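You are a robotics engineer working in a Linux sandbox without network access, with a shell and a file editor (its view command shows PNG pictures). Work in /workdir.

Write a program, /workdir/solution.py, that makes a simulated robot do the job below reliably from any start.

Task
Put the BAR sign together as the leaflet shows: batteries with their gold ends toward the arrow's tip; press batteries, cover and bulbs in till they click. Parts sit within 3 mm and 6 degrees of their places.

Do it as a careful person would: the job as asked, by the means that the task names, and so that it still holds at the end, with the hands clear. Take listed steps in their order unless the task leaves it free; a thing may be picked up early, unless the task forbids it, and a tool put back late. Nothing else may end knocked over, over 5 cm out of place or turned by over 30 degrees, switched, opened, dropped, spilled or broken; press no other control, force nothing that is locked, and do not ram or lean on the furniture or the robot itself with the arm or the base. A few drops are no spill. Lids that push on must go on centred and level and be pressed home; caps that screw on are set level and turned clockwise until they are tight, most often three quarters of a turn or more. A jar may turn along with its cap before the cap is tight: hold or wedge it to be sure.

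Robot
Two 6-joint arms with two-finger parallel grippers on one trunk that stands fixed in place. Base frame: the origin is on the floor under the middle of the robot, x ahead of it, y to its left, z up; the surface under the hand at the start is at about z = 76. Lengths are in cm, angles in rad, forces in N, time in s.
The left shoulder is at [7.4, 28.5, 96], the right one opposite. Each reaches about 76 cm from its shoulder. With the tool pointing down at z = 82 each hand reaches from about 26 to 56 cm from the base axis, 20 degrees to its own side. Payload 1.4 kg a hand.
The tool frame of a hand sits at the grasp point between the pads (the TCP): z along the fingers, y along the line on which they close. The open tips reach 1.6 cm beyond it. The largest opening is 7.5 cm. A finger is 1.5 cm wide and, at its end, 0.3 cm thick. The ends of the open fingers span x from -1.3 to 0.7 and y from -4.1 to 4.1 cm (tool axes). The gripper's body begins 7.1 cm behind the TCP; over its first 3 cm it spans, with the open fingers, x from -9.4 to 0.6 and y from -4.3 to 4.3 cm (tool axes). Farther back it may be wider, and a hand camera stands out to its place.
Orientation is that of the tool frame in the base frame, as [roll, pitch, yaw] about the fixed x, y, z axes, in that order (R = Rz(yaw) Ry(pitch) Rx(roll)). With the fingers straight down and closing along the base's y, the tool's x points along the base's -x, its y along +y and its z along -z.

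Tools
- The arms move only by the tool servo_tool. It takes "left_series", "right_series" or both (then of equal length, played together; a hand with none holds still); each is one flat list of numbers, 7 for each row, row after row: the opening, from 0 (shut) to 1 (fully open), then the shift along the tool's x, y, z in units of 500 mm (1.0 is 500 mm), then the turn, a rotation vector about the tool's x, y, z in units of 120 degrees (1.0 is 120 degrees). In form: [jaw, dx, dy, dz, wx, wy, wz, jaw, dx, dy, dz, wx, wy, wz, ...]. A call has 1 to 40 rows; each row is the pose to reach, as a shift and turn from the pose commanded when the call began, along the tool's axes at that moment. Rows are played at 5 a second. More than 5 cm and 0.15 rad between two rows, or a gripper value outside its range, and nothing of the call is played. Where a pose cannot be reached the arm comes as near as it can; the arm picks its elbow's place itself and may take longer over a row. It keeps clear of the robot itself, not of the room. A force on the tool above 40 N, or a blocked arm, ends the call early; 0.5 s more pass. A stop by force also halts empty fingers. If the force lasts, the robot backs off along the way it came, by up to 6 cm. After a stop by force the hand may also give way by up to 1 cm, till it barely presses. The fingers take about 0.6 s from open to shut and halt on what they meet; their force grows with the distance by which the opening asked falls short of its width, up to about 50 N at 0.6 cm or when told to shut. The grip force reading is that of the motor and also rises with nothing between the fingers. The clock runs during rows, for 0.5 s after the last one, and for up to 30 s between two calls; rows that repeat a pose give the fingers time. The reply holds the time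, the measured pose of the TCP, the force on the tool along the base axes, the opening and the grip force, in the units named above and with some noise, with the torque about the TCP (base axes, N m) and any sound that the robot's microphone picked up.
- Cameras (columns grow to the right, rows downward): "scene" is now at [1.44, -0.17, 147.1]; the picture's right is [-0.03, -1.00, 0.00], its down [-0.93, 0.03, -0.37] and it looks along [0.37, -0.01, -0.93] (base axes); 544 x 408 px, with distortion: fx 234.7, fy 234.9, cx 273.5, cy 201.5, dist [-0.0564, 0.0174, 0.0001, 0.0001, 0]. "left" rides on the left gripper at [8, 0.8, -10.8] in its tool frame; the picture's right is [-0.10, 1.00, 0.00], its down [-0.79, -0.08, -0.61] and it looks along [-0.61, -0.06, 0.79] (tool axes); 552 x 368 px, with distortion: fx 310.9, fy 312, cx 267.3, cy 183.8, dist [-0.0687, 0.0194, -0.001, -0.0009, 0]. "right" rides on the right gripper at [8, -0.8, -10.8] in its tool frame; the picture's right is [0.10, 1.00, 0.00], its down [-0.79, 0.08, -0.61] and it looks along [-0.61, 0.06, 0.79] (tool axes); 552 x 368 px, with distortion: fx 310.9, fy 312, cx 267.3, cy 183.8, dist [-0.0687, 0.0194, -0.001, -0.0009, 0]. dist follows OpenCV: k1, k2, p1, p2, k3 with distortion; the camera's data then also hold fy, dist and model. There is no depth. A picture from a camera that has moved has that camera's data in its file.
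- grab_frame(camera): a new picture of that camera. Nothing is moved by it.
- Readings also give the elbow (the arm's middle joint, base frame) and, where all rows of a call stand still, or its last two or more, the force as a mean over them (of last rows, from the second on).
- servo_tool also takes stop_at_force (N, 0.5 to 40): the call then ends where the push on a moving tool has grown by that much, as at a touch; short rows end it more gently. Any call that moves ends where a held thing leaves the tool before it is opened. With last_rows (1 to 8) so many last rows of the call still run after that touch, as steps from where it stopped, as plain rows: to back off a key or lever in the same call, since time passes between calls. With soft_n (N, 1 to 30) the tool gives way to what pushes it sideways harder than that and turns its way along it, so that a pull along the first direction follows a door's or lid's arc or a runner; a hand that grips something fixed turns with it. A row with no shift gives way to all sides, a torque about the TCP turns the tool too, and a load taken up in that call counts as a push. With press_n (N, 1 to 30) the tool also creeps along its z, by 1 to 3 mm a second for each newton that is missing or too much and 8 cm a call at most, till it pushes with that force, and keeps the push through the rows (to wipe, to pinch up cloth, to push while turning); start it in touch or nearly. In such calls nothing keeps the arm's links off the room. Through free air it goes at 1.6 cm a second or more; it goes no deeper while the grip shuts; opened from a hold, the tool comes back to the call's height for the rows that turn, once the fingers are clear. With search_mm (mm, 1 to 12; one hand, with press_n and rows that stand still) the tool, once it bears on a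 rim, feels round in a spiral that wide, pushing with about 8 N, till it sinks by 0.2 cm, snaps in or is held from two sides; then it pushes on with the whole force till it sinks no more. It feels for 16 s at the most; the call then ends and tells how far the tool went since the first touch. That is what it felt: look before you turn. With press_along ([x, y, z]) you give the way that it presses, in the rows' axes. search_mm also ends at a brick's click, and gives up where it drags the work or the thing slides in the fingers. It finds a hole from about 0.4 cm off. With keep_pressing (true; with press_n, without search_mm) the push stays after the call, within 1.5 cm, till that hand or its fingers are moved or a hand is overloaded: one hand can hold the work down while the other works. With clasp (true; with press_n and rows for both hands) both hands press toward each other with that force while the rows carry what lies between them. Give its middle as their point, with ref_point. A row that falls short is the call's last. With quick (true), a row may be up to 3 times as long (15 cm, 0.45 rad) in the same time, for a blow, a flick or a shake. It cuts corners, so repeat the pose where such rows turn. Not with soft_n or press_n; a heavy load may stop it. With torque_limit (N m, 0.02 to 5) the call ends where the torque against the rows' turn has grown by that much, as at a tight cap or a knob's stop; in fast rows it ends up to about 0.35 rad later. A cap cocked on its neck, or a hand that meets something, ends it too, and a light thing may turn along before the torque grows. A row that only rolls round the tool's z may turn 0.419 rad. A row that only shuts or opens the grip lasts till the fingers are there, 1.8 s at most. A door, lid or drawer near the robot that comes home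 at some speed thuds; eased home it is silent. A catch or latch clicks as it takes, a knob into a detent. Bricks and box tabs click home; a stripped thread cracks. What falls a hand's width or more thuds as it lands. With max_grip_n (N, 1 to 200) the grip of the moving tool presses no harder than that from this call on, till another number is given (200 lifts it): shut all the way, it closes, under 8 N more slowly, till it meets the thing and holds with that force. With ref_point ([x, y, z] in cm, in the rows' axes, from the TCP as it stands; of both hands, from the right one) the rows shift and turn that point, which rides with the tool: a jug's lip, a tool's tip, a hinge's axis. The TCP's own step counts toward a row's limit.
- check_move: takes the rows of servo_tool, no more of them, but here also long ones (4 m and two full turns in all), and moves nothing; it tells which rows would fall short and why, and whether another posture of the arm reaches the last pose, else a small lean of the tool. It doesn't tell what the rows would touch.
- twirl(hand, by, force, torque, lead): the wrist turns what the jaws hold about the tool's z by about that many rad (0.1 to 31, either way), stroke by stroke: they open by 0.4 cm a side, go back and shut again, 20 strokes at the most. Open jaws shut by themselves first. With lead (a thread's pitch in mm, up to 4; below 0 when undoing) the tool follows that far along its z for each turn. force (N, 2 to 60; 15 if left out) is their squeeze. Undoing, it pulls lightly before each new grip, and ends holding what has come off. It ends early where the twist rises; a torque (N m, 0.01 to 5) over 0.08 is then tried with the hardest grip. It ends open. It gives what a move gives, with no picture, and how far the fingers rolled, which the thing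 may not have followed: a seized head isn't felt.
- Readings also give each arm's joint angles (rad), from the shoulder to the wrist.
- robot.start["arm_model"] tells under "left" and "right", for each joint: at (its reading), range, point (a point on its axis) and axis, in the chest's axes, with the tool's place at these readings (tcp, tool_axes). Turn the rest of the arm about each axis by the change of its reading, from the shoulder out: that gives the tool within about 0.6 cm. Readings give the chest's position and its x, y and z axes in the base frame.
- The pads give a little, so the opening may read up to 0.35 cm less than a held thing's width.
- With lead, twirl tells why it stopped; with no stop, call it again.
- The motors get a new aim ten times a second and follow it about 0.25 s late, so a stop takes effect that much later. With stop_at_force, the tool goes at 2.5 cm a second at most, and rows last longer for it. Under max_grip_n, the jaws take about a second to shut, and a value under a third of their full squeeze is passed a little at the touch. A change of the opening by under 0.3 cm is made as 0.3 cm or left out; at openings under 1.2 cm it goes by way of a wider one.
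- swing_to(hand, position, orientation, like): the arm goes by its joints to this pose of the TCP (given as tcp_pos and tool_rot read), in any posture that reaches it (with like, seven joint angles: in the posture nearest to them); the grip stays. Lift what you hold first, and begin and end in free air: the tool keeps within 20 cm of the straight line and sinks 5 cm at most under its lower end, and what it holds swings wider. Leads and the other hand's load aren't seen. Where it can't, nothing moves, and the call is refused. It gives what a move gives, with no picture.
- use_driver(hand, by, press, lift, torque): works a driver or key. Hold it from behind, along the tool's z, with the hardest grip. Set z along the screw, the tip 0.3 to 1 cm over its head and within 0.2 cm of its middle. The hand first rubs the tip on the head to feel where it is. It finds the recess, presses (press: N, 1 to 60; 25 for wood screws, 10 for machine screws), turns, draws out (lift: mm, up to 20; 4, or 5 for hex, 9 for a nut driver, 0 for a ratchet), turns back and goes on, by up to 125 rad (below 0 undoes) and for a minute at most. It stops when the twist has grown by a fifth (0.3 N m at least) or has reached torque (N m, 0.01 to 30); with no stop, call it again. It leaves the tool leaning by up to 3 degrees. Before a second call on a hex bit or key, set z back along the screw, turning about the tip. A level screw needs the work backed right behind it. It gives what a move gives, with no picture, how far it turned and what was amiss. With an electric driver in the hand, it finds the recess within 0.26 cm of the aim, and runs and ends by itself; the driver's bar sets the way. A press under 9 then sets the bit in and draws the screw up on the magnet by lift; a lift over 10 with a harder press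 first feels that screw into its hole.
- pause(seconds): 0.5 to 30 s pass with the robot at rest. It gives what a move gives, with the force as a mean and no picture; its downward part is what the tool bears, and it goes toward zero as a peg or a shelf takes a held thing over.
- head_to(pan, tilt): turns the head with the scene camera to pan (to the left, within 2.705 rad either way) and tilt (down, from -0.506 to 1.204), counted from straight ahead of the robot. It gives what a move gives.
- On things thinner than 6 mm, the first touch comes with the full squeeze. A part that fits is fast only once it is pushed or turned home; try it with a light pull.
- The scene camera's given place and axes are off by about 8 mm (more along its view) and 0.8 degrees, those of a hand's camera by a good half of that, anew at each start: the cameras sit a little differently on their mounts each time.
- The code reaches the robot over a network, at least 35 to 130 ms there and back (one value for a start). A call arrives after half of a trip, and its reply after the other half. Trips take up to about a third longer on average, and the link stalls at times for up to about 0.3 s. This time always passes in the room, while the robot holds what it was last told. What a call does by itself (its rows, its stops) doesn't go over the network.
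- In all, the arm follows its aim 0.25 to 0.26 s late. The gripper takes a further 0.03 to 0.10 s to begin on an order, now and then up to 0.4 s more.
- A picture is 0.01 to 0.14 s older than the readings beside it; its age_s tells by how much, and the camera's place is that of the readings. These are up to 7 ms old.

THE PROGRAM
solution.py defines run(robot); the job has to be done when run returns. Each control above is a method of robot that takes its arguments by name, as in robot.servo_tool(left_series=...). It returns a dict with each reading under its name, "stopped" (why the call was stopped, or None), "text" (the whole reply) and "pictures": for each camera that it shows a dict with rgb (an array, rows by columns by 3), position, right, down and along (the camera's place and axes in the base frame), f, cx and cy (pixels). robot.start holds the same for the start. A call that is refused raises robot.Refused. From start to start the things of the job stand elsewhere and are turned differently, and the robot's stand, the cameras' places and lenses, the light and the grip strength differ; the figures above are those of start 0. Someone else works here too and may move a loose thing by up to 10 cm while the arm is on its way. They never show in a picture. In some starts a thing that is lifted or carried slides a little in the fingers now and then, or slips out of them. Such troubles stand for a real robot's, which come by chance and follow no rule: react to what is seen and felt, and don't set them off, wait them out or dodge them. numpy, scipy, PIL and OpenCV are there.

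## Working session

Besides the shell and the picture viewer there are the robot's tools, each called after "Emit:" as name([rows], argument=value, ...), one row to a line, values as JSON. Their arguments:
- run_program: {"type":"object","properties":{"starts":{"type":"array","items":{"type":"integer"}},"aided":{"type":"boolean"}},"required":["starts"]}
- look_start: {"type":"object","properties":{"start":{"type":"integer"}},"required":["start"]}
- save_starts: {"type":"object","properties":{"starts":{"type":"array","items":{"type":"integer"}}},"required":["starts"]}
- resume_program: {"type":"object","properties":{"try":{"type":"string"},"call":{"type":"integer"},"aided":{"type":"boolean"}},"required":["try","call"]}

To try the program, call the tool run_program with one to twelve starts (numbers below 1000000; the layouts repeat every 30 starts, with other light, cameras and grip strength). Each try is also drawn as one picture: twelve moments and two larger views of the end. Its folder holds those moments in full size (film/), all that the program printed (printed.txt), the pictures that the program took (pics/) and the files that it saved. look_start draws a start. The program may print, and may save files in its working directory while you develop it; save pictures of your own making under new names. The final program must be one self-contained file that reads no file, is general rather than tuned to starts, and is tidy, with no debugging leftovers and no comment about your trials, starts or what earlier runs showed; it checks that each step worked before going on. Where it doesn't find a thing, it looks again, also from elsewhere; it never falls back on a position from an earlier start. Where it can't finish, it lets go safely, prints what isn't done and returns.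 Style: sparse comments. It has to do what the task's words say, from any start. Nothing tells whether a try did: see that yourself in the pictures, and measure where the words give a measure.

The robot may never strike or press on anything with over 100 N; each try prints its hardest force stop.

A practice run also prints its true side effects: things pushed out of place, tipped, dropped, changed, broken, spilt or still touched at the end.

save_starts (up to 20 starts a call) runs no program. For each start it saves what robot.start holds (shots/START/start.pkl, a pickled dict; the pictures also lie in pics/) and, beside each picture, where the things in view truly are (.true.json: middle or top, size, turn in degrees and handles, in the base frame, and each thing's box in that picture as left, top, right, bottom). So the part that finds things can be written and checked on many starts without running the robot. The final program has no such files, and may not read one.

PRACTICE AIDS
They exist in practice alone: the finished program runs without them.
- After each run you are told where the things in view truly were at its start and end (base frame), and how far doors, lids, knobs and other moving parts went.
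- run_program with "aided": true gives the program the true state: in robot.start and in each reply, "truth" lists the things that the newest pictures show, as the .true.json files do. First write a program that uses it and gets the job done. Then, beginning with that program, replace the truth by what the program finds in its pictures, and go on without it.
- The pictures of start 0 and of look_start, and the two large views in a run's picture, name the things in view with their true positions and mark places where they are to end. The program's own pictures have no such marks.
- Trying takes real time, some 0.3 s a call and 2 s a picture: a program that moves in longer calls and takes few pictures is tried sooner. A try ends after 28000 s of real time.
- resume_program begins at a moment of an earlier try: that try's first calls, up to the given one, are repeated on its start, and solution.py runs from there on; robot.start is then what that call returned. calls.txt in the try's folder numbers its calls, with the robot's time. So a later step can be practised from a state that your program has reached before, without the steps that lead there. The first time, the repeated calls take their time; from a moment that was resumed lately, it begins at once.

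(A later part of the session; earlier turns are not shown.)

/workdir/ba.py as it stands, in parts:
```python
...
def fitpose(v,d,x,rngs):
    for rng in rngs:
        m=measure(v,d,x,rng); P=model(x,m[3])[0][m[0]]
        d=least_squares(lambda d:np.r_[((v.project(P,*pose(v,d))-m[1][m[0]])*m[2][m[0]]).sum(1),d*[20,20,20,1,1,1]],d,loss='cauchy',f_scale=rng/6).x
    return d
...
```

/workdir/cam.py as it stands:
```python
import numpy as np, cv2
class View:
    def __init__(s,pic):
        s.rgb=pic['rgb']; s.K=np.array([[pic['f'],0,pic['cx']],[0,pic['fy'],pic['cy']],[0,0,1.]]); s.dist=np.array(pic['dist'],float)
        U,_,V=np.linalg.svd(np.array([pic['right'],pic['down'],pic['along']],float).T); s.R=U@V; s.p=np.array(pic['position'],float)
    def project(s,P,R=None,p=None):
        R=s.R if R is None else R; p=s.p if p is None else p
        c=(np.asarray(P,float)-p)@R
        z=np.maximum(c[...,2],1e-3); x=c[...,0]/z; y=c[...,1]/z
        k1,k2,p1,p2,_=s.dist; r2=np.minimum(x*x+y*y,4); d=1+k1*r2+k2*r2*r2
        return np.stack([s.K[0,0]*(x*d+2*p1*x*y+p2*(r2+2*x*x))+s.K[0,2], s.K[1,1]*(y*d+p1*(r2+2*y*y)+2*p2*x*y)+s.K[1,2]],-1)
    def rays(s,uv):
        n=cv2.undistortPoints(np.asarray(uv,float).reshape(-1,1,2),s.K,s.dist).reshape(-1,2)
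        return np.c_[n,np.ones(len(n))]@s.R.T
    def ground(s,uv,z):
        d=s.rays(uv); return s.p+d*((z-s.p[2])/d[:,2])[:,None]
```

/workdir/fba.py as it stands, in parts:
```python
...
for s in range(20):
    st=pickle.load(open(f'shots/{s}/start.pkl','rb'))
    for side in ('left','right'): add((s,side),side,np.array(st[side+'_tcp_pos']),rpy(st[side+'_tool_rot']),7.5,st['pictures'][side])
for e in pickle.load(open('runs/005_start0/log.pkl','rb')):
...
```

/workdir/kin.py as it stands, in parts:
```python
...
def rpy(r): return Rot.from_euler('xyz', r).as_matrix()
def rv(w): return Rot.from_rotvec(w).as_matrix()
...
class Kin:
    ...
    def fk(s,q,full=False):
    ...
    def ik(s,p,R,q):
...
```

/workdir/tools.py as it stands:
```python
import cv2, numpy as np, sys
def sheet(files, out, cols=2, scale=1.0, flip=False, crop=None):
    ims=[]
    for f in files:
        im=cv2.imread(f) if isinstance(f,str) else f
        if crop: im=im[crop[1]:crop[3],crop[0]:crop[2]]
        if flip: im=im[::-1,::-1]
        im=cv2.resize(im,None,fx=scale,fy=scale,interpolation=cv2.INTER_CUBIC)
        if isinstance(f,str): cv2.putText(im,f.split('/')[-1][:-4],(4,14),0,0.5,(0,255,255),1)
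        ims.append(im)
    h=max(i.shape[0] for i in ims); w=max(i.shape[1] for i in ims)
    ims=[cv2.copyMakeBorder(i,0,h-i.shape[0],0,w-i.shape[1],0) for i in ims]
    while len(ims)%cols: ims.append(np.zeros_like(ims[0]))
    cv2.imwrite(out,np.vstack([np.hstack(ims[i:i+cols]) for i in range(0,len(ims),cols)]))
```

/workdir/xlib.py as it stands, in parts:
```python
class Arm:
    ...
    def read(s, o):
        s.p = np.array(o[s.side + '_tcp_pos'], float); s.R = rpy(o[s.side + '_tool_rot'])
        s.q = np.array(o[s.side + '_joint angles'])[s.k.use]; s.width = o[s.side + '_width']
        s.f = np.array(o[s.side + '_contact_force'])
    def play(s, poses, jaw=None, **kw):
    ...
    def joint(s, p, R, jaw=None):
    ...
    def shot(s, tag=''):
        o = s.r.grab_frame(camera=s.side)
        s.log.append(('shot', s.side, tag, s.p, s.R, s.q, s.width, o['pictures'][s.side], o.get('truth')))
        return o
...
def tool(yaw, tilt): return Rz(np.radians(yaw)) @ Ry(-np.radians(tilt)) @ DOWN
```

View /workdir/v/a.png

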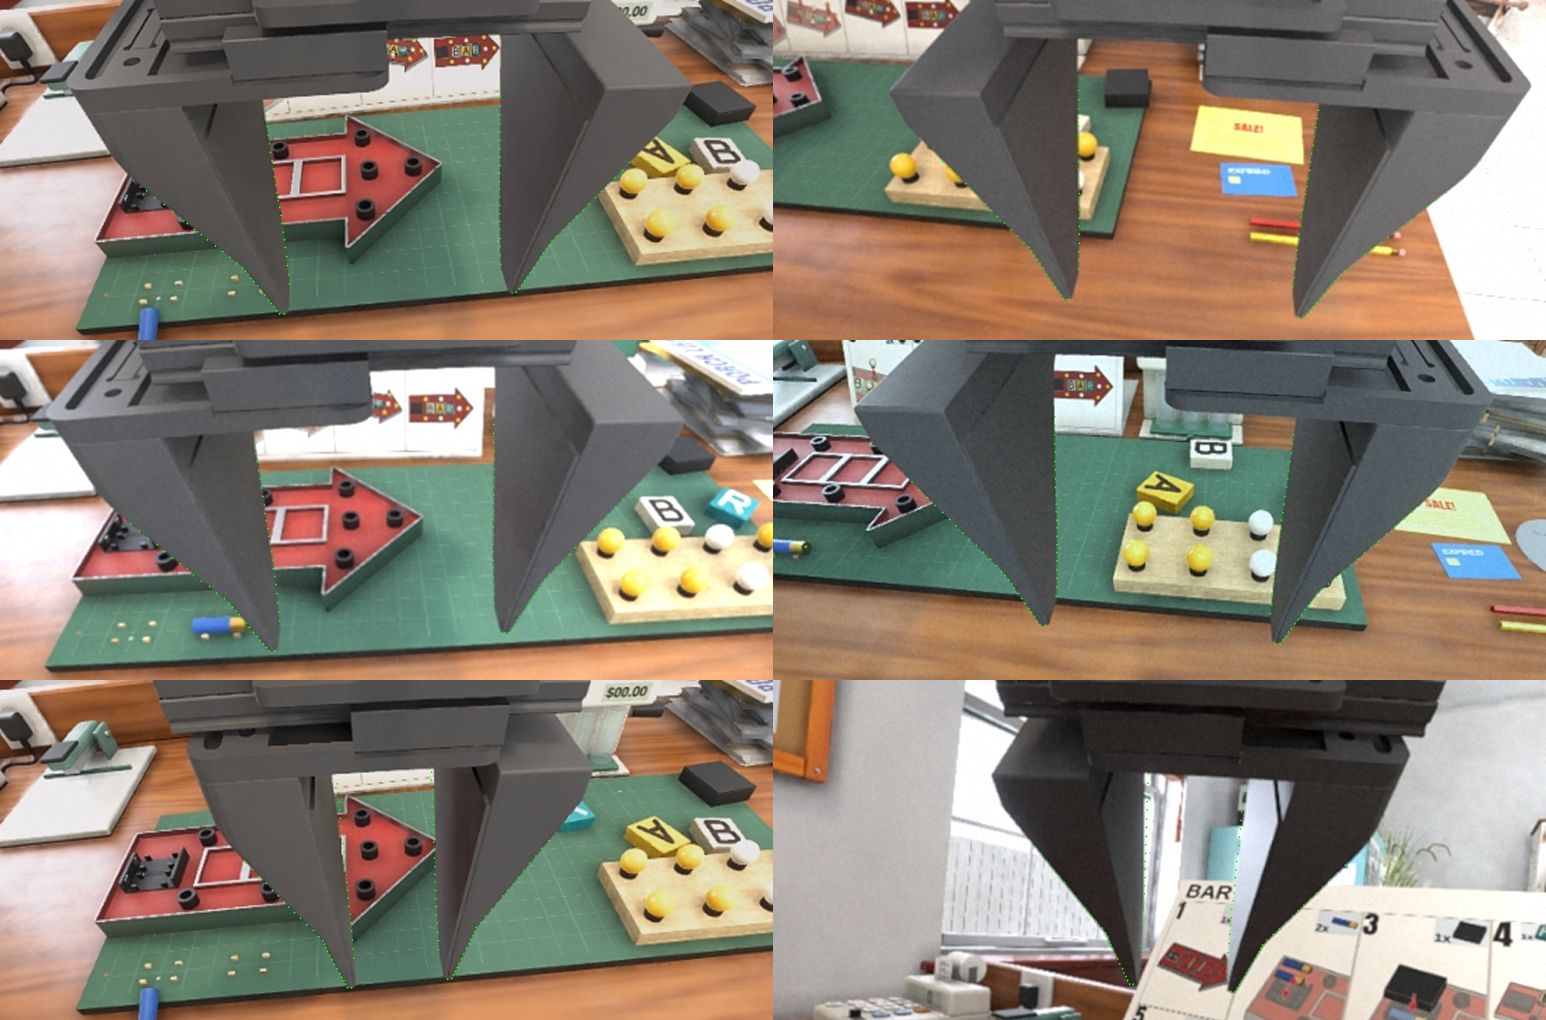

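```bash
cd /workdir
cat > x.py <<'EOF'
def run(robot):
    log = []
    L, R = Arm(robot, 'left', log), Arm(robot, 'right', log)
    L.joint([56,14,86], tool(-15,28))
    q0, _ = L.k.ik(L.cp, L.cR, L.q)
    seq = [0,0,2,4,6,8,10,12,14,16,16,16,14,12,10,8,6,4,2,0,-2,-4,-6,-8,0,0,10,10,-10,-10,20,0]
    for i, a in enumerate(seq):
        q = q0 + a * 1e-3 * np.array([1,1,1,1.5,1.5,1.5])
        L.play([L.k.fk(q)] * 2)
        if i % 2 == 1: L.shot('bl')
    o = L.play([L.k.fk(q0)] * 10); print(o['text'])
    pickle.dump(log, open('log.pkl', 'wb'))
EOF
cat kin.py xlib.py x.py > solution.py
```

```text
(no output)
```

Emit:
run_program(starts=[0])

```text
start 0: the program ran to its end; ended at 41 s after 50 calls; force stops 0; side effects: none; picture: runs/006_start0/film.png
truly, at the start (base frame, cm): cream letter tile middle [55.3, -35.4, 78.2], turned -96.0 degrees; yellow letter tile middle [55.9, -28.0, 78.2], turned 111.0 degrees; teal letter tile middle [62.1, -19.5, 78.2], turned -81.0 degrees; yellow globe bulb middle [43.9, -21.5, 79.9], turned -90.0 degrees; yellow globe bulb middle [49.7, -21.5, 79.9], turned -90.0 degrees; white globe bulb middle [43.9, -33.5, 79.9], turned -90.0 degrees; white globe bulb middle [49.7, -33.5, 79.9], turned -90.0 degrees; yellow globe bulb middle [49.7, -27.5, 79.9], turned -90.0 degrees; yellow globe bulb middle [49.7, -39.5, 79.9], turned -90.0 degrees; white globe bulb middle [43.9, -39.5, 79.9], turned -90.0 degrees; yellow globe bulb middle [43.9, -27.5, 79.9], turned -90.0 degrees; battery middle [34.9, 18.8, 76.7], turned 135.0 degrees; battery middle [38.9, 25.5, 77.4], turned -179.0 degrees; battery cover middle [66.0, -41.2, 78.2], turned 9.0 degrees; blunt pencil middle [42.5, -65.1, 76.4],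 turned -91.0 degrees; blunt pencil middle [44.7, -65.1, 76.4], turned -90.0 degrees
truly, at the end (base frame, cm): cream letter tile middle [55.3, -35.4, 78.2], turned -96.0 degrees; yellow letter tile middle [55.9, -28.0, 78.2], turned 111.0 degrees; teal letter tile middle [62.1, -19.5, 78.2], turned -81.0 degrees; yellow globe bulb middle [43.9, -21.5, 79.9], turned -90.0 degrees; yellow globe bulb middle [49.7, -21.5, 79.9], turned -90.0 degrees; white globe bulb middle [43.9, -33.5, 79.9], turned -90.0 degrees; white globe bulb middle [49.7, -33.5, 79.9], turned -90.0 degrees; yellow globe bulb middle [49.7, -27.5, 79.9], turned -90.0 degrees; yellow globe bulb middle [49.7, -39.5, 79.9], turned -90.0 degrees; white globe bulb middle [43.9, -39.5, 79.9], turned -90.0 degrees; yellow globe bulb middle [43.9, -27.5, 79.9], turned -90.0 degrees; battery middle [34.9, 18.8, 76.7], turned 135.0 degrees; battery middle [38.9, 25.5, 77.4], turned -179.0 degrees; battery cover middle [66.0, -41.2, 78.2], turned 9.0 degrees; arrow sign middle [56.0, 14.9, 78.8], turned -90.0 degrees; green project board middle [55.5, -5.5, 77.5], turned -90.0 degrees
, 't=23.8']
left [56. 14. 86.] err [-0.08 -0.01 -0.24] [0.21 0.46 0.17] F [ 7.1 -3.8 -0.4] w 7.5 ['stopped=None', 't=24.8']
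left [56.16 14.02 86.19] err [-0.1   0.06 -0.3 ] [0.25 0.26 0.29] F [ 3.5 -1.8  0.5] w 7.5 ['stopped=None', 't=26.0']
left [56.32 14.04 86.38] err [-0.15 -0.01 -0.22] [0.37 0.4  0.41] F [-1.8 -1.1 -0.1] w 7.5 ['stopped=None', 't=27.1']
left [56.48 14.06 86.57] err [-0.19  0.04 -0.35] [0.36 0.63 0.21] F [-1.5  0.3 -0.4] w 7.5 ['stopped=None', 't=28.2']
left [56.64 14.09 86.76] err [-0.14  0.   -0.33] [0.25 0.3  0.39] F [ 1.  -0.5  0.5] w 7.5 ['stopped=None', 't=29.3']
left [56. 14. 86.] err [ 0.26 -0.    0.33] [-0.13 -0.58 -0.21] F [ 0.9 -0.4  0.9] w 7.5 ['stopped=None', 't=30.4']
left [56. 14. 86.] err [ 0.25 -0.    0.33] [-0.13 -0.58 -0.21] F [1.6 0.4 0.1] w 7.5 ['stopped=None', 't=31.4']
left [55.19 13.91 85.08] err [0.18 0.05 0.43] [-0.32 -0.59  0.12] F [0.6 0.4 1. ] w 7.5 ['stopped=None', 't=32.6']
left [55.19 13.91 85.08] err [0.17 0.05 0.42] [-0.32 -0.59  0.12] F [0.7 1.  0.9] w 7.5 ['stopped=None', 't=33.7']
left [56.79 14.11 86.95] err [-0.3  -0.02 -0.61] [0.31 1.17 0.37] F [-4.1  1.1 -0.2] w 7.5 ['stopped=None', 't=34.8']
left [56.79 14.11 86.95] err [-0.3  -0.02 -0.58] [0.28 1.06 0.37] F [-1.3  0.1 -1.4] w 7.5 ['stopped=None', 't=35.8']
left [54.36 13.84 84.2 ] err [0.33 0.04 0.6 ] [-0.39 -0.91  0.11] F [-1.6  1.   0.8] w 7.5 ['stopped=None', 't=37.0']
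left [56. 14. 86.] err [-0.27  0.04 -0.39] [0.56 0.78 0.3 ] F [-4.   1.7 -1. ] w 7.5 ['stopped=None', 't=38.1']
left [56. 14. 86.] err [-0.25  0.05 -0.35] [0.55 0.78 0.36] F [-0.7  0.6 -0.6] w 7.5 ['stopped=None', 't=40.8']
t: 40.8
left_tcp_pos: [55.75, 14.05, 85.65]
left_tool_rot: [3.135, 0.473, 2.883]
left_contact_force: [-0.7, 0.6, -0.6]
left_mean force: [-0.99, -0.14, -0.92]
left_ft_torque: [-0.01, -0.01, 0.0]
left_width: 7.5
left_gripper_force: 0.0
left_joint angles: [0.316, 0.784, 0.0, 1.253, 0.632, 1.604, 0.051]
left_elbow: [25.6, 23.59, 114.71]
right_tcp_pos: [20.46, -51.52, 99.14]
right_tool_rot: [-3.131, -0.003, 3.14]
right_contact_force: [1.0, -0.4, -0.6]
right_mean force: [-0.01, 0.2, -0.03]
right_ft_torque: [-0.01, 0.0, -0.01]
right_width: 7.5
right_gripper_force: 0.0
right_joint angles: [-0.846, 0.049, 0.0, 1.731, 1.356, 1.581, -0.843]
right_elbow: [8.19, -32.4, 122.39]
left joints allow a turn about the tool's z of: [2.094, -1.92]
chest position: [-0.01, -0.0, 96.01]
chest axes: [[1.0, 0.0, 0.0], [0.0, 1.0, 0.0], [0.0, 0.0, 1.0]]
head pan, tilt: [-0.028, 1.192]
```

```bash
cd /workdir; cat > bl.py <<'EOF'
from ba import *
import ba
x,names,_=pickle.load(open('ba.pkl','rb'))
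st=pickle.load(open('shots/0/start.pkl','rb')); k=Kin(st,'left')
log=pickle.load(open('runs/006_start0/log.pkl','rb'))
np.set_printoptions(precision=1,suppress=True,linewidth=200)
q0=None; d=np.array([.033,.008,.03,-.4,-.6,.2]); ref=None
for e in log:
    if e[0]=='move':
        o=e[4]; qm=np.array(o['left_joint angles'])[k.use]; qc,_=k.ik(e[2],e[3],qm); qr,_=k.ik(np.array(o['left_tcp_pos']),rpy(o['left_tool_rot']),qm)
        if q0 is None: q0=qc
        print('cmd %5.1f'%((qc-q0)[0]*1e3),'read',(qr-q0)*1e3,'lag',(qr-qc)*1e3,end='\n')
    else:
        v=View(e[7]); d=fitpose(v,d,x,[10,5,3,2])
        Rm=e[4].T@v.R; pm=e[4].T@(v.p-e[3])+[.32,.1,-.35]
        Rt=rv(d[:3])@v.R@Rm.T; pt=v.p+d[3:]-Rt@pm
        qt,_=k.ik(pt,Rt,qr)
        if ref is None: ref=qt-qr
        print(' '*90,'true-read',(qt-qr-ref)*1e3)
EOF
python3 bl.py
```

```text
cmd   0.0 read [-1.  -3.7 -1.3 11.4 -3.   5.6] lag [-1.  -3.7 -1.3 11.4 -3.   5.6]
cmd   0.0 read [-0.1 -3.5 -0.3 10.5 -0.6  6.5] lag [-0.1 -3.5 -0.3 10.5 -0.6  6.5]
cmd   0.0 read [-0.1 -3.5 -0.3 10.5 -0.6  6.5] lag [-0.1 -3.5 -0.3 10.5 -0.6  6.5]
                                                                                           true-read [0. 0. 0. 0. 0. 0.]
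cmd   2.0 read [ 2.4 -4.5  8.1 -3.8  0.   6.7] lag [ 0.4 -6.5  6.1 -6.8 -3.   3.7]
cmd   4.0 read [ 2.1 -3.1 10.2  1.6 -0.6  6.7] lag [-1.9 -7.1  6.2 -4.4 -6.6  0.7]
                                                                                           true-read [-2.   0.8 -1.   0.5 -0.2 -0.3]
cmd   6.0 read [ 4.  -0.6  9.6  4.8  1.5  7.7] lag [-2.  -6.6  3.6 -4.2 -7.5 -1.3]
cmd   8.0 read [ 4.5 -1.  11.1  3.9  5.3 10.7] lag [-3.5 -9.   3.1 -8.1 -6.7 -1.3]
                                                                                           true-read [-4.8  0.3 -1.1  0.6 -0.7 -1.6]
cmd  10.0 read [ 5.2  4.6 13.7  9.8  5.4 10.9] lag [-4.8 -5.4  3.7 -5.2 -9.6 -4.1]
cmd  12.0 read [ 8.5  5.5 12.6 12.5 15.  16.6] lag [-3.5 -6.5  0.6 -5.5 -3.  -1.4]
                                                                                           true-read [-4.6  0.2 -1.   0.8 -0.9 -1. ]
cmd  14.0 read [10.7  8.  12.8 18.8 14.6 17.1] lag [-3.3 -6.  -1.2 -2.2 -6.4 -3.9]
cmd  16.0 read [12.3 10.2 16.  25.8 18.6 23.4] lag [-3.7 -5.8 -0.   1.8 -5.4 -0.6]
                                                                                           true-read [-4.4  0.7 -2.6  1.5 -0.9 -0.9]
cmd  16.0 read [12.7 10.3 15.  26.7 18.8 23.7] lag [-3.3 -5.7 -1.   2.7 -5.2 -0.3]
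cmd  16.0 read [12.7 10.3 15.  26.7 18.8 23.7] lag [-3.3 -5.7 -1.   2.7 -5.2 -0.3]
                                                                                           true-read [-4.5  0.8 -2.5  1.4 -1.1 -1. ]
cmd  14.0 read [11.9 10.5 15.2 24.4 19.4 24.8] lag [-2.1 -3.5  1.2  3.4 -1.6  3.8]
cmd  12.0 read [11.7  9.7 14.7 18.6 19.7 19.9] lag [-0.3 -2.3  2.7  0.6  1.7  1.9]
                                                                                           true-read [-3.   1.1 -3.   1.6 -0.2 -1.1]
cmd  10.0 read [10.6 10.9  2.7 26.3 19.8 19.7] lag [ 0.6  0.9 -7.3 11.3  4.8  4.7]
cmd   8.0 read [ 7.3  9.6  3.5 17.4 11.7 13.8] lag [-0.7  1.6 -4.5  5.4 -0.3  1.8]
                                                                                           true-read [ 0.3  0.8 -1.5  0.9  1.3 -0. ]
cmd   6.0 read [ 8.7 10.4  1.8 16.4 14.4 15. ] lag [ 2.7  4.4 -4.2  7.4  5.4  6. ]
cmd   4.0 read [4.4 9.9 4.1 9.2 8.1 5.6] lag [ 0.4  5.9  0.1  3.2  2.1 -0.4]
                                                                                           true-read [ 0.2  1.  -1.4  0.4  1.3 -0.3]
cmd   2.0 read [ 5.   8.2  3.1  3.  10.2  8.5] lag [ 3.   6.2  1.1 -0.   7.2  5.5]
cmd   0.0 read [ 1.3  7.5 -6.   7.4  2.8  3.3] lag [ 1.3  7.5 -6.   7.4  2.8  3.3]
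                                                                                           true-read [ 0.6  2.2 -1.3  1.   2.2  0.6]
cmd  -2.0 read [-1.2  1.4  2.4 -5.   2.1  0.9] lag [ 0.8  3.4  4.4 -2.   5.1  3.9]
cmd  -4.0 read [-0.8  0.2 -5.3 -0.1  2.5  1.1] lag [ 3.2  4.2 -1.3  5.9  8.5  7.1]
                                                                                           true-read [-0.2  1.6 -2.4  1.   1.  -0.4]
cmd  -6.0 read [-4.3  0.6 -7.5 -1.6 -4.1 -5.6] lag [ 1.7  6.6 -1.5  7.4  4.9  3.4]
cmd  -8.0 read [ -5.8  -4.7  -2.5 -14.3  -5.3  -5.4] lag [ 2.2  3.3  5.5 -2.3  6.7  6.6]
                                                                                           true-read [-0.5  0.5 -0.1 -0.1  0.9 -1. ]
cmd   0.0 read [-1.6 -2.1 -6.5 -1.7 -1.7 -5. ] lag [-1.6 -2.1 -6.5 -1.7 -1.7 -5. ]
cmd   0.0 read [-1.6 -2.5 -5.8 -2.1 -1.7 -5. ] lag [-1.6 -2.5 -5.8 -2.1 -1.7 -5. ]
                                                                                           true-read [-3.9  0.6 -1.4  0.5  0.  -0.4]
cmd  10.0 read [ 7.3  1.5 10.7 11.3 13.  15.3] lag [-2.7 -8.5  0.7 -3.7 -2.   0.3]
cmd  10.0 read [ 7.4  1.1 11.7 10.7 13.  15.4] lag [-2.6 -8.9  1.7 -4.3 -2.   0.4]
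                                                                                           true-read [-4.6 -0.3 -0.5  0.3 -0.7 -1.1]
cmd -10.0 read [ -7.5   3.  -14.9  -1.9 -11.5  -6.7] lag [ 2.5 13.  -4.9 13.1  3.5  8.3]
cmd -10.0 read [ -7.5   0.8 -11.7  -4.9 -11.4  -6.8] lag [ 2.5 10.8 -1.7 10.1  3.6  8.2]
                                                                                           true-read [ 0.3  1.3 -1.4  0.6  1.1 -0.5]
cmd  20.0 read [16.8  9.8 17.5 25.5 28.3 29.3] lag [ -3.2 -10.2  -2.5  -4.5  -1.7  -0.7]
cmd   0.0 read [ 3.1  7.4 -1.7 10.5  8.3  5.1] lag [ 3.1  7.4 -1.7 10.5  8.3  5.1]
                                                                                           true-read [ 0.   1.4 -2.3  1.   1.1  0.1]
cmd   0.0 read [ 2.8  7.7 -3.9 12.4  8.6  5.8] lag [ 2.8  7.7 -3.9 12.4  8.6  5.8]
```

```bash
cd /workdir
cat > col.py <<'EOF'
import numpy as np, cv2, pickle, json
from cam import *
from tools import sheet
import matplotlib; matplotlib.use('Agg'); import matplotlib.pyplot as plt
fig,ax=plt.subplots(1,2,figsize=(16,8))
cols={'cream':'tab:brown','yellow l':'orange','teal':'c','yellow g':'y','white':'gray','battery cover':'k','battery':'b'}
for s in range(20):
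    st=pickle.load(open(f'shots/{s}/start.pkl','rb'))
    for c in ('scene','left','right'):
        im=st['pictures'][c]['rgb'].astype(float)+4
        L=np.log(im); a=L[...,0]-L[...,1]; b=L[...,2]-L[...,1]
        g=(a<-.15)&(b<-.02)&(b>-.5)&(im[...,1]>50)&(a>-.8)
        if g.sum()<800: continue
        ma,mb,ml=np.median(a[g]),np.median(b[g]),np.median(L[...,1][g])
        ax[0].plot(ma,mb,'g+')
        for t in json.load(open(f'shots/{s}/pics/000_{c}.true.json'))['things']:
            k=[k for k in cols if t['name'].startswith(k)]
            if not k: continue
            x0,y0,x1,y1=t['box']; w=x1-x0;h=y1-y0
            sl=np.s_[y0+h//5:y1-h//5+1,x0+w//5:x1-w//5+1]
            A,B,LL=a[sl].ravel(),b[sl].ravel(),L[...,1][sl].ravel()
            key={'cream':LL,'yellow l':-B,'teal':-A,'yellow g':-B,'white':LL,'battery cover':-LL,'battery':B-A}[k[0]]
            m=key>=np.percentile(key,60)
            ax[0].plot(np.median(A[m]),np.median(B[m]),'o' if c=='scene' else 'x',color=cols[k[0]],ms=4)
            ax[1].plot(np.median(A[m])-ma,np.median(LL[m])-ml,'o' if c=='scene' else 'x',color=cols[k[0]],ms=4)
        v=View(st['pictures'][c])
        if c=='scene':
            for P,cc in (([34,-20,76],'r'),([34,-30,76],'r')):
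                u=v.project(P).astype(int); ax[0].plot(a[u[1]-2:u[1]+3,u[0]-2:u[0]+3].mean(),b[u[1]-2:u[1]+3,u[0]-2:u[0]+3].mean(),'r+')
ax[0].grid();ax[1].grid();plt.tight_layout();plt.savefig('v/a.png',dpi=80)
EOF
python3 col.py
```

```text
Traceback (most recent call last):
  File "/workdir/col.py", line 4, in <module>
    import matplotlib; matplotlib.use('Agg'); import matplotlib.pyplot as plt
    ^^^^^^^^^^^^^^^^^
ModuleNotFoundError: No module named 'matplotlib'
```

View /workdir/v/a.png

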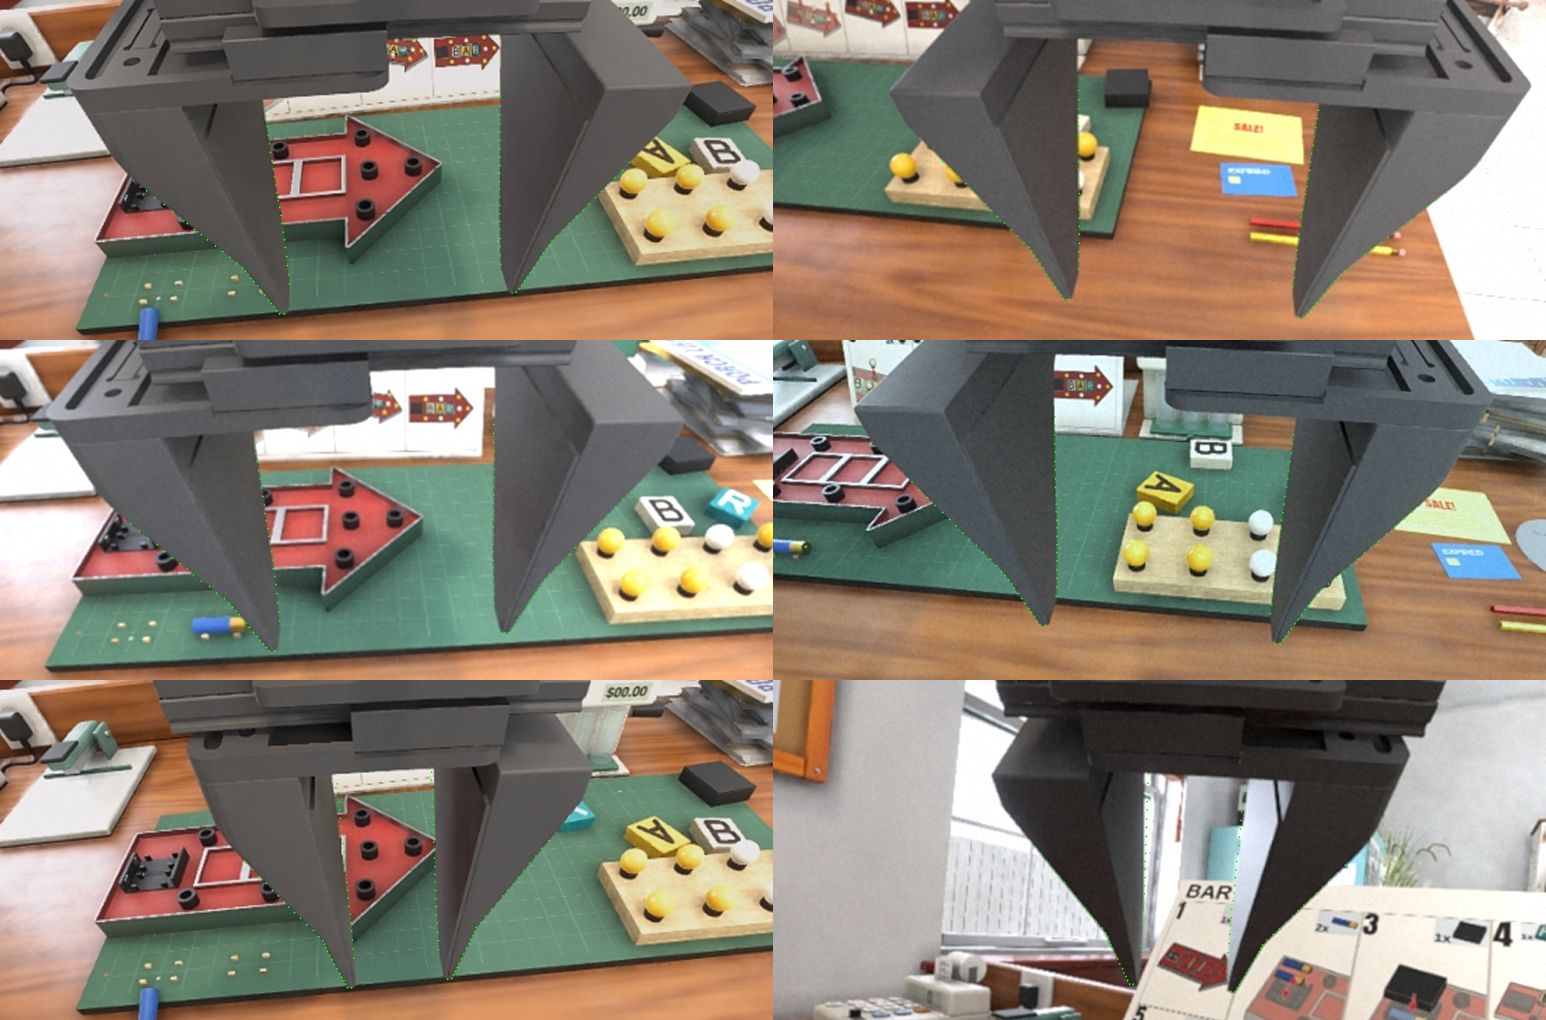

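```bash
cd /workdir; cat > col.py <<'EOF'
import numpy as np, cv2, pickle, json, collections
from cam import *
np.set_printoptions(precision=2,suppress=True,linewidth=200)
D=collections.defaultdict(list)
names=['cream','yellow l','teal','yellow g','white','battery cover','battery']
for s in range(20):
    st=pickle.load(open(f'shots/{s}/start.pkl','rb'))
    for c in ('scene','left','right'):
        im=st['pictures'][c]['rgb'].astype(float)+10
        L=np.log(im); a=L[...,0]-L[...,1]; b=L[...,2]-L[...,1]; l=np.log(im.max(2))
        g=(a<-.15)&(b<-.02)&(b>-.5)&(im[...,1]>50)&(a>-.8)
        cc='scene' if c=='scene' else 'hand'
        if g.sum()>3000: D['mat',cc].append([np.median(x[g]) for x in (a,b,l)])
        for t in json.load(open(f'shots/{s}/pics/000_{c}.true.json'))['things']:
            k=[k for k in names if t['name'].startswith(k)]
            if not k: continue
            x0,y0,x1,y1=t['box']; w=x1-x0;h=y1-y0
            if min(w,h)<5: continue
            sl=np.s_[y0+h//5:y1-h//5+1,x0+w//5:x1-w//5+1]
            A,B,LL=a[sl].ravel(),b[sl].ravel(),l[sl].ravel()
            key={'cream':LL,'yellow l':-B,'teal':-A,'yellow g':-B,'white':LL,'battery cover':-abs(A)-abs(B),'battery':B-A}[k[0]]
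            m=key>=np.percentile(key,60)
            D[k[0],cc].append([np.median(x[m]) for x in (A,B,LL)])
        v=View(st['pictures'][c])
        for nm,P in (('wood',[34,-20,76]),('wood',[30,-5,76])):
            u=v.project(P).astype(int)
            if c=='scene': D[nm,cc].append([x[u[1]-2:u[1]+3,u[0]-2:u[0]+3].mean() for x in (a,b,l)])
        r=(a>.5)&(b>-.2)&(b<.3)
        if c=='left': D['red',cc].append([np.median(x[r]) for x in (a,b,l)])
for k in sorted(D):
    p=np.percentile(D[k],[3,50,97],axis=0); print('%-14s%-6s'%k,len(D[k]),'r/g',p[:,0],'b/g',p[:,1],'max',np.exp(p[:,2]).round()-10)
EOF
python3 col.py
```

```text
Traceback (most recent call last):
  File "/workdir/col.py", line 17, in <module>
    x0,y0,x1,y1=t['box']; w=x1-x0;h=y1-y0
                ~^^^^^^^
KeyError: 'box'
```

```bash
cd /workdir; sed -i "s/if not k: continue/if not k or 'box' not in t: continue/" col.py; python3 col.py
```

```text
Traceback (most recent call last):
  File "/workdir/col.py", line 22, in <module>
    m=key>=np.percentile(key,60)
           ~~~~~~~~~~~~~^^^^^^^^
IndexError: index -1 is out of bounds for axis 0 with size 0
```

```bash
cd /workdir; sed -i "s/if min(w,h)<5: continue/if min(w,h)<5 or min(x0,y0)<0 or x1>=im.shape[1] or y1>=im.shape[0]: continue/" col.py; python3 col.py 2>&1 | tail -20
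```

```text
battery       hand   38 r/g [-0.42 -0.32  0.1 ] b/g [-0.36  0.44  0.53] max [ 95. 200. 217.]
battery       scene  29 r/g [-0.37 -0.17  0.01] b/g [0.13 0.39 0.47] max [ 99. 120. 160.]
battery cover hand   27 r/g [-0.04  0.    0.05] b/g [-0.05  0.    0.03] max [ 50.  68. 108.]
battery cover scene  20 r/g [-0.06  0.    0.04] b/g [-0.03  0.    0.05] max [40. 54. 62.]
cream         hand   17 r/g [-0.04  0.01  0.1 ] b/g [-0.4  -0.07 -0.01] max [205. 245. 255.]
cream         scene  20 r/g [-0.01  0.04  0.08] b/g [-0.14 -0.11 -0.08] max [192. 211. 231.]
mat           hand   40 r/g [-0.38 -0.32 -0.27] b/g [-0.21 -0.17 -0.11] max [ 93. 124. 150.]
mat           scene  20 r/g [-0.37 -0.3  -0.27] b/g [-0.2  -0.18 -0.13] max [ 83.  98. 103.]
red           hand   20 r/g [0.7  0.73 0.77] b/g [-0.12 -0.09 -0.05] max [167. 191. 214.]
teal          hand   25 r/g [-0.97 -0.81 -0.45] b/g [-0.02  0.02  0.09] max [101. 141. 173.]
teal          scene  20 r/g [-0.83 -0.64 -0.38] b/g [-0.04  0.    0.05] max [ 72. 106. 134.]
white         hand   64 r/g [-0.04  0.    0.03] b/g [-0.05 -0.    0.02] max [221. 255. 255.]
white         scene  57 r/g [-0.08  0.02  0.05] b/g [-0.08 -0.06  0.  ] max [218. 244. 255.]
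wood          scene  40 r/g [0.27 0.39 0.43] b/g [-0.39 -0.32 -0.25] max [129. 150. 172.]
yellow g      hand   106 r/g [0.1  0.23 0.29] b/g [-1.56 -1.08 -0.61] max [197. 232. 253.]
yellow g      scene  98 r/g [0.13 0.24 0.28] b/g [-1.23 -1.13 -1.  ] max [193. 217. 244.]
yellow l      hand   8 r/g [0.11 0.17 0.21] b/g [-1.18 -1.03 -0.7 ] max [124. 170. 207.]
yellow l      scene  20 r/g [0.16 0.24 0.28] b/g [-1.41 -1.22 -1.11] max [ 99. 122. 138.]
```

```bash
cd /workdir
cat > x.py <<'EOF'
def run(robot):
    log = []
    L, R = Arm(robot, 'left', log), Arm(robot, 'right', log)
    L.joint([56,14,86], tool(-15,28))
    q0, _ = L.k.ik(L.cp, L.cR, L.q)
    up = np.array([-.02,-.03,.03,.03,.02,.02])
    def come(q, n=4):
        L.play([L.k.fk(q + up * a) for a in [.5, 1, 1] + list(np.linspace(1, 0, n + 1)[1:]) + [0]])
    print('same'); 
    for i in range(6): come(q0)
    print('slow')
    for i in range(3): come(q0, 12)
    print('shift')
    p0, R0 = L.k.fk(q0)
    for i in range(10): come(L.k.ik(p0 + [.03 * i, 0, 0], R0, q0)[0])
    print('swing')
    for i in range(3):
        L.play([L.k.fk(q0 + up)] * 2)
        o = robot.swing_to(hand='left', position=[float(a) for a in p0], orientation=[float(a) for a in Rot.from_matrix(R0).as_euler('xyz')], like=[float(a) for a in np.insert(q0, 2, 0)])
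        L.read(o); L.cp, L.cR = p0, R0; print(o['t'], L.p - p0, L.q - q0)
    come(q0)
    print('descend')
    for i in range(14): L.play([(p0 - [0, 0, .1 * i], R0)] * 2)
    pickle.dump(log, open('log.pkl', 'wb'))
EOF
cat kin.py xlib.py x.py > solution.py
```

```text
(no output)
```

Emit:
run_program(starts=[1], aided=true)

```text
start 1: the program ran to its end; ended at 69 s after 41 calls; force stops 0; side effects: none; picture: runs/007_start1/film.png
truly, at the start (base frame, cm): cream letter tile middle [64.0, -18.9, 78.2], turned -102.0 degrees; yellow letter tile middle [72.0, -14.2, 78.2], turned 94.0 degrees; teal letter tile middle [63.6, -32.8, 78.2], turned 106.0 degrees; yellow globe bulb middle [48.9, -16.5, 79.9], turned -90.0 degrees; yellow globe bulb middle [54.7, -16.5, 79.9], turned -90.0 degrees; white globe bulb middle [48.9, -28.5, 79.9], turned -90.0 degrees; white globe bulb middle [54.7, -28.5, 79.9], turned -90.0 degrees; yellow globe bulb middle [54.7, -22.5, 79.9], turned -90.0 degrees; yellow globe bulb middle [54.7, -34.5, 79.9], turned -90.0 degrees; white globe bulb middle [48.9, -34.5, 79.9], turned -90.0 degrees; yellow globe bulb middle [48.9, -22.5, 79.9], turned -90.0 degrees; battery middle [42.7, 15.1, 76.7], turned -28.0 degrees; battery middle [45.5, 30.6, 77.9], turned 145.0 degrees; battery cover middle [76.8, -33.9, 77.9], turned 85.0 degrees; blunt pencil middle [47.5, -60.1, 76.4], turned -91.0 degrees; blunt pencil middle [49.7, -60.1, 76.4], turned -90.0 degrees
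truly, at the end (base frame, cm): cream letter tile middle [64.0, -18.9, 78.2], turned -102.0 degrees; yellow letter tile middle [72.0, -14.2, 78.2], turned 94.0 degrees; teal letter tile middle [63.6, -32.8, 78.2], turned 106.0 degrees; yellow globe bulb middle [48.9, -16.5, 79.9], turned -90.0 degrees; yellow globe bulb middle [54.7, -16.5, 79.9], turned -90.0 degrees; white globe bulb middle [48.9, -28.5, 79.9], turned -90.0 degrees; white globe bulb middle [54.7, -28.5, 79.9], turned -90.0 degrees; yellow globe bulb middle [54.7, -22.5, 79.9], turned -90.0 degrees; yellow globe bulb middle [54.7, -34.5, 79.9], turned -90.0 degrees; white globe bulb middle [48.9, -34.5, 79.9], turned -90.0 degrees; yellow globe bulb middle [48.9, -22.5, 79.9], turned -90.0 degrees; battery middle [42.7, 15.1, 76.7], turned -28.0 degrees; battery middle [45.5, 30.6, 77.9], turned 145.0 degrees; battery cover middle [76.8, -33.9, 77.9], turned 85.0 degrees; arrow sign middle [61.0, 19.9, 78.8], turned -90.0 degrees; green project board middle [60.5, -0.5, 77.5], turned -90.0 degrees
 0.62] F [-2.1  1.1 -0.1] w 7.5 ['stopped=None', 't=48.6']
swing
left [55.16 15.61 86.34] err [-0.01 -0.1  -0.4 ] [ 0.22  0.54 -0.72] F [ 4.1 -1.6 -0.9] w 7.5 ['stopped=None', 't=49.6']
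50.3 [-0.03995789  0.21998151  0.3400146 ] [-0.00210448 -0.00556281 -0.00600565  0.01417169  0.0040908   0.00553431]
left [55.16 15.61 86.34] err [-0.15 -0.17 -0.46] [ 0.04  0.46 -0.39] F [ 1.9 -0.4 -0.9] w 7.5 ['stopped=None', 't=51.3']
52.0 [-0.12995789  0.26998151  0.2900146 ] [-0.00210448 -0.01256281  0.00999435  0.00117169  0.0070908   0.00553431]
left [55.16 15.61 86.34] err [ 0.04 -0.36 -0.37] [ 0.09  0.21 -0.74] F [ 4.  -1.  -0.2] w 7.5 ['stopped=None', 't=53.0']
53.8 [-0.11995789  0.36998151  0.1900146 ] [-0.00410448 -0.01256281  0.01499435 -0.00382831  0.0050908   0.00553431]
left [56. 14. 86.] err [-0.09  0.25  0.17] [0.05 0.09 0.43] F [-3.5  1.5  0. ] w 7.5 ['stopped=None', 't=55.9']
descend
left [56. 14. 86.] err [-0.09  0.25  0.18] [0.05 0.09 0.43] F [-3.   0.6 -0.1] w 7.5 ['stopped=None', 't=56.9']
left [56.  14.  85.9] err [-0.06  0.21  0.29] [-0.01  0.04  0.29] F [-1.4  0.8  0. ] w 7.5 ['stopped=None', 't=57.8']
left [56.  14.  85.8] err [0.03 0.17 0.26] [-0.01 -0.13  0.31] F [-1.8  0.4  0.8] w 7.5 ['stopped=None', 't=58.8']
left [56.  14.  85.7] err [0.1  0.14 0.28] [-0.05 -0.3   0.31] F [ 2.  -0.2  0.9] w 7.5 ['stopped=None', 't=59.7']
left [56.  14.  85.6] err [0.11 0.14 0.34] [-0.08 -0.41  0.43] F [ 0.1 -1.   1.1] w 7.5 ['stopped=None', 't=60.6']
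left [56.  14.  85.5] err [0.03 0.16 0.2 ] [-0.03 -0.19  0.31] F [ 1.7 -0.2  1.7] w 7.5 ['stopped=None', 't=61.6']
left [56.  14.  85.4] err [0.02 0.12 0.29] [-0.03 -0.19  0.31] F [0.1 0.2 0.2] w 7.5 ['stopped=None', 't=62.5']
left [56.  14.  85.3] err [0.02 0.1  0.26] [-0.03 -0.19  0.31] F [-0.9 -0.3  1.5] w 7.5 ['stopped=None', 't=63.5']
left [56.  14.  85.2] err [0.02 0.08 0.23] [-0.03 -0.19  0.31] F [-6.9  2.  -0.2] w 7.5 ['stopped=None', 't=64.4']
left [56.  14.  85.1] err [0.   0.08 0.16] [ 0.   -0.08  0.31] F [-1.1  1.2  0. ] w 7.5 ['stopped=None', 't=65.4']
left [56. 14. 85.] err [0.07 0.13 0.26] [-0.03 -0.19  0.31] F [ 1.2 -0.1  1.2] w 7.5 ['stopped=None', 't=66.3']
left [56.  14.  84.9] err [0.11 0.1  0.31] [-0.11 -0.29  0.28] F [ 0.1 -0.3  1.3] w 7.5 ['stopped=None', 't=67.3']
left [56.  14.  84.8] err [0.16 0.1  0.34] [-0.14 -0.4   0.28] F [ 0.4 -1.2  1.7] w 7.5 ['stopped=None', 't=68.2']
left [56.  14.  84.7] err [0.06 0.15 0.26] [-0.11 -0.29  0.28] F [0.5 0.9 1.5] w 7.5 ['stopped=None', 't=69.2']
```

```bash
cd /workdir; cut -c1-110 runs/007_start1/printed.txt | sed 's/left //; s/ w 7.5.*//'
```

```text
[56. 14. 86.] err [-0.23 -0.01  0.44] [-0.08  0.    0.14] F [-6.5  1.5 -1.1]
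same
[56. 14. 86.] err [0.06 0.18 0.41] [-0.03 -0.43  0.57] F [-0.4 -0.3  0.1]
[56. 14. 86.] err [-0.06  0.33  0.16] [0.23 0.16 0.74] F [-2.8  1.6 -0.7]
[56. 14. 86.] err [-0.04  0.31  0.07] [0.23 0.16 0.39] F [-4.   1.1 -0.1]
[56. 14. 86.] err [0.05 0.27 0.21] [ 0.16 -0.12  0.57] F [-6.4  3.  -1.4]
[56. 14. 86.] err [-0.07  0.34  0.22] [0.1  0.07 0.46] F [-6.   1.8 -1.6]
[56. 14. 86.] err [-0.07  0.38  0.17] [0.16 0.3  0.63] F [-4.2  1.7  0.6]
slow
[56. 14. 86.] err [0.05 0.28 0.23] [ 0.27 -0.09  0.68] F [-0.8  0.9  0.1]
[56. 14. 86.] err [0.01 0.25 0.23] [0.2  0.05 0.39] F [ 5.9 -2.1  0.6]
[56. 14. 86.] err [0.1  0.18 0.22] [ 0.16 -0.12  0.4 ] F [-0.9 -0.2  0. ]
shift
[56. 14. 86.] err [-0.06  0.25  0.05] [0.03 0.21 0.4 ] F [-3.2  1.3 -0.7]
[56.03 14.   86.  ] err [-0.02  0.31  0.36] [0.1  0.07 0.57] F [-1.7  1.   0.4]
[56.06 14.   86.  ] err [-0.07  0.28  0.41] [ 0.07 -0.04  0.63] F [-2.3  0.9  1.2]
[56.09 14.   86.  ] err [-0.01  0.31  0.27] [0.2  0.05 0.62] F [-1.8  1.6  0.8]
[56.12 14.   86.  ] err [-0.1   0.33  0.09] [0.33 0.13 0.68] F [-2.4  1.1  0.1]
[56.15 14.   86.  ] err [-0.05  0.18  0.23] [ 0.27 -0.09  0.45] F [-3.   1.  -0.7]
[56.18 14.   86.  ] err [-0.07  0.27  0.1 ] [0.13 0.18 0.46] F [-3.   1.1 -0.2]
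[56.21 14.   86.  ] err [-0.03  0.19  0.24] [0.2  0.05 0.51] F [-6.5  1.7 -0.4]
[56.24 14.   86.  ] err [-0.01  0.32  0.28] [ 0.06 -0.09  0.57] F [ 4.1 -0.5 -0.6]
[56.27 14.   86.  ] err [0.06 0.25 0.37] [ 0.16 -0.12  0.62] F [-2.1  1.1 -0.1]
swing
[55.16 15.61 86.34] err [-0.01 -0.1  -0.4 ] [ 0.22  0.54 -0.72] F [ 4.1 -1.6 -0.9]
50.3 [-0.03995789  0.21998151  0.3400146 ] [-0.00210448 -0.00556281 -0.00600565  0.01417169  0.0040908   0.005
[55.16 15.61 86.34] err [-0.15 -0.17 -0.46] [ 0.04  0.46 -0.39] F [ 1.9 -0.4 -0.9]
52.0 [-0.12995789  0.26998151  0.2900146 ] [-0.00210448 -0.01256281  0.00999435  0.00117169  0.0070908   0.005
[55.16 15.61 86.34] err [ 0.04 -0.36 -0.37] [ 0.09  0.21 -0.74] F [ 4.  -1.  -0.2]
53.8 [-0.11995789  0.36998151  0.1900146 ] [-0.00410448 -0.01256281  0.01499435 -0.00382831  0.0050908   0.005
[56. 14. 86.] err [-0.09  0.25  0.17] [0.05 0.09 0.43] F [-3.5  1.5  0. ]
descend
[56. 14. 86.] err [-0.09  0.25  0.18] [0.05 0.09 0.43] F [-3.   0.6 -0.1]
[56.  14.  85.9] err [-0.06  0.21  0.29] [-0.01  0.04  0.29] F [-1.4  0.8  0. ]
[56.  14.  85.8] err [0.03 0.17 0.26] [-0.01 -0.13  0.31] F [-1.8  0.4  0.8]
[56.  14.  85.7] err [0.1  0.14 0.28] [-0.05 -0.3   0.31] F [ 2.  -0.2  0.9]
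[56.  14.  85.6] err [0.11 0.14 0.34] [-0.08 -0.41  0.43] F [ 0.1 -1.   1.1]
[56.  14.  85.5] err [0.03 0.16 0.2 ] [-0.03 -0.19  0.31] F [ 1.7 -0.2  1.7]
[56.  14.  85.4] err [0.02 0.12 0.29] [-0.03 -0.19  0.31] F [0.1 0.2 0.2]
[56.  14.  85.3] err [0.02 0.1  0.26] [-0.03 -0.19  0.31] F [-0.9 -0.3  1.5]
[56.  14.  85.2] err [0.02 0.08 0.23] [-0.03 -0.19  0.31] F [-6.9  2.  -0.2]
[56.  14.  85.1] err [0.   0.08 0.16] [ 0.   -0.08  0.31] F [-1.1  1.2  0. ]
[56. 14. 85.] err [0.07 0.13 0.26] [-0.03 -0.19  0.31] F [ 1.2 -0.1  1.2]
[56.  14.  84.9] err [0.11 0.1  0.31] [-0.11 -0.29  0.28] F [ 0.1 -0.3  1.3]
[56.  14.  84.8] err [0.16 0.1  0.34] [-0.14 -0.4   0.28] F [ 0.4 -1.2  1.7]
[56.  14.  84.7] err [0.06 0.15 0.26] [-0.11 -0.29  0.28] F [0.5 0.9 1.5]
```

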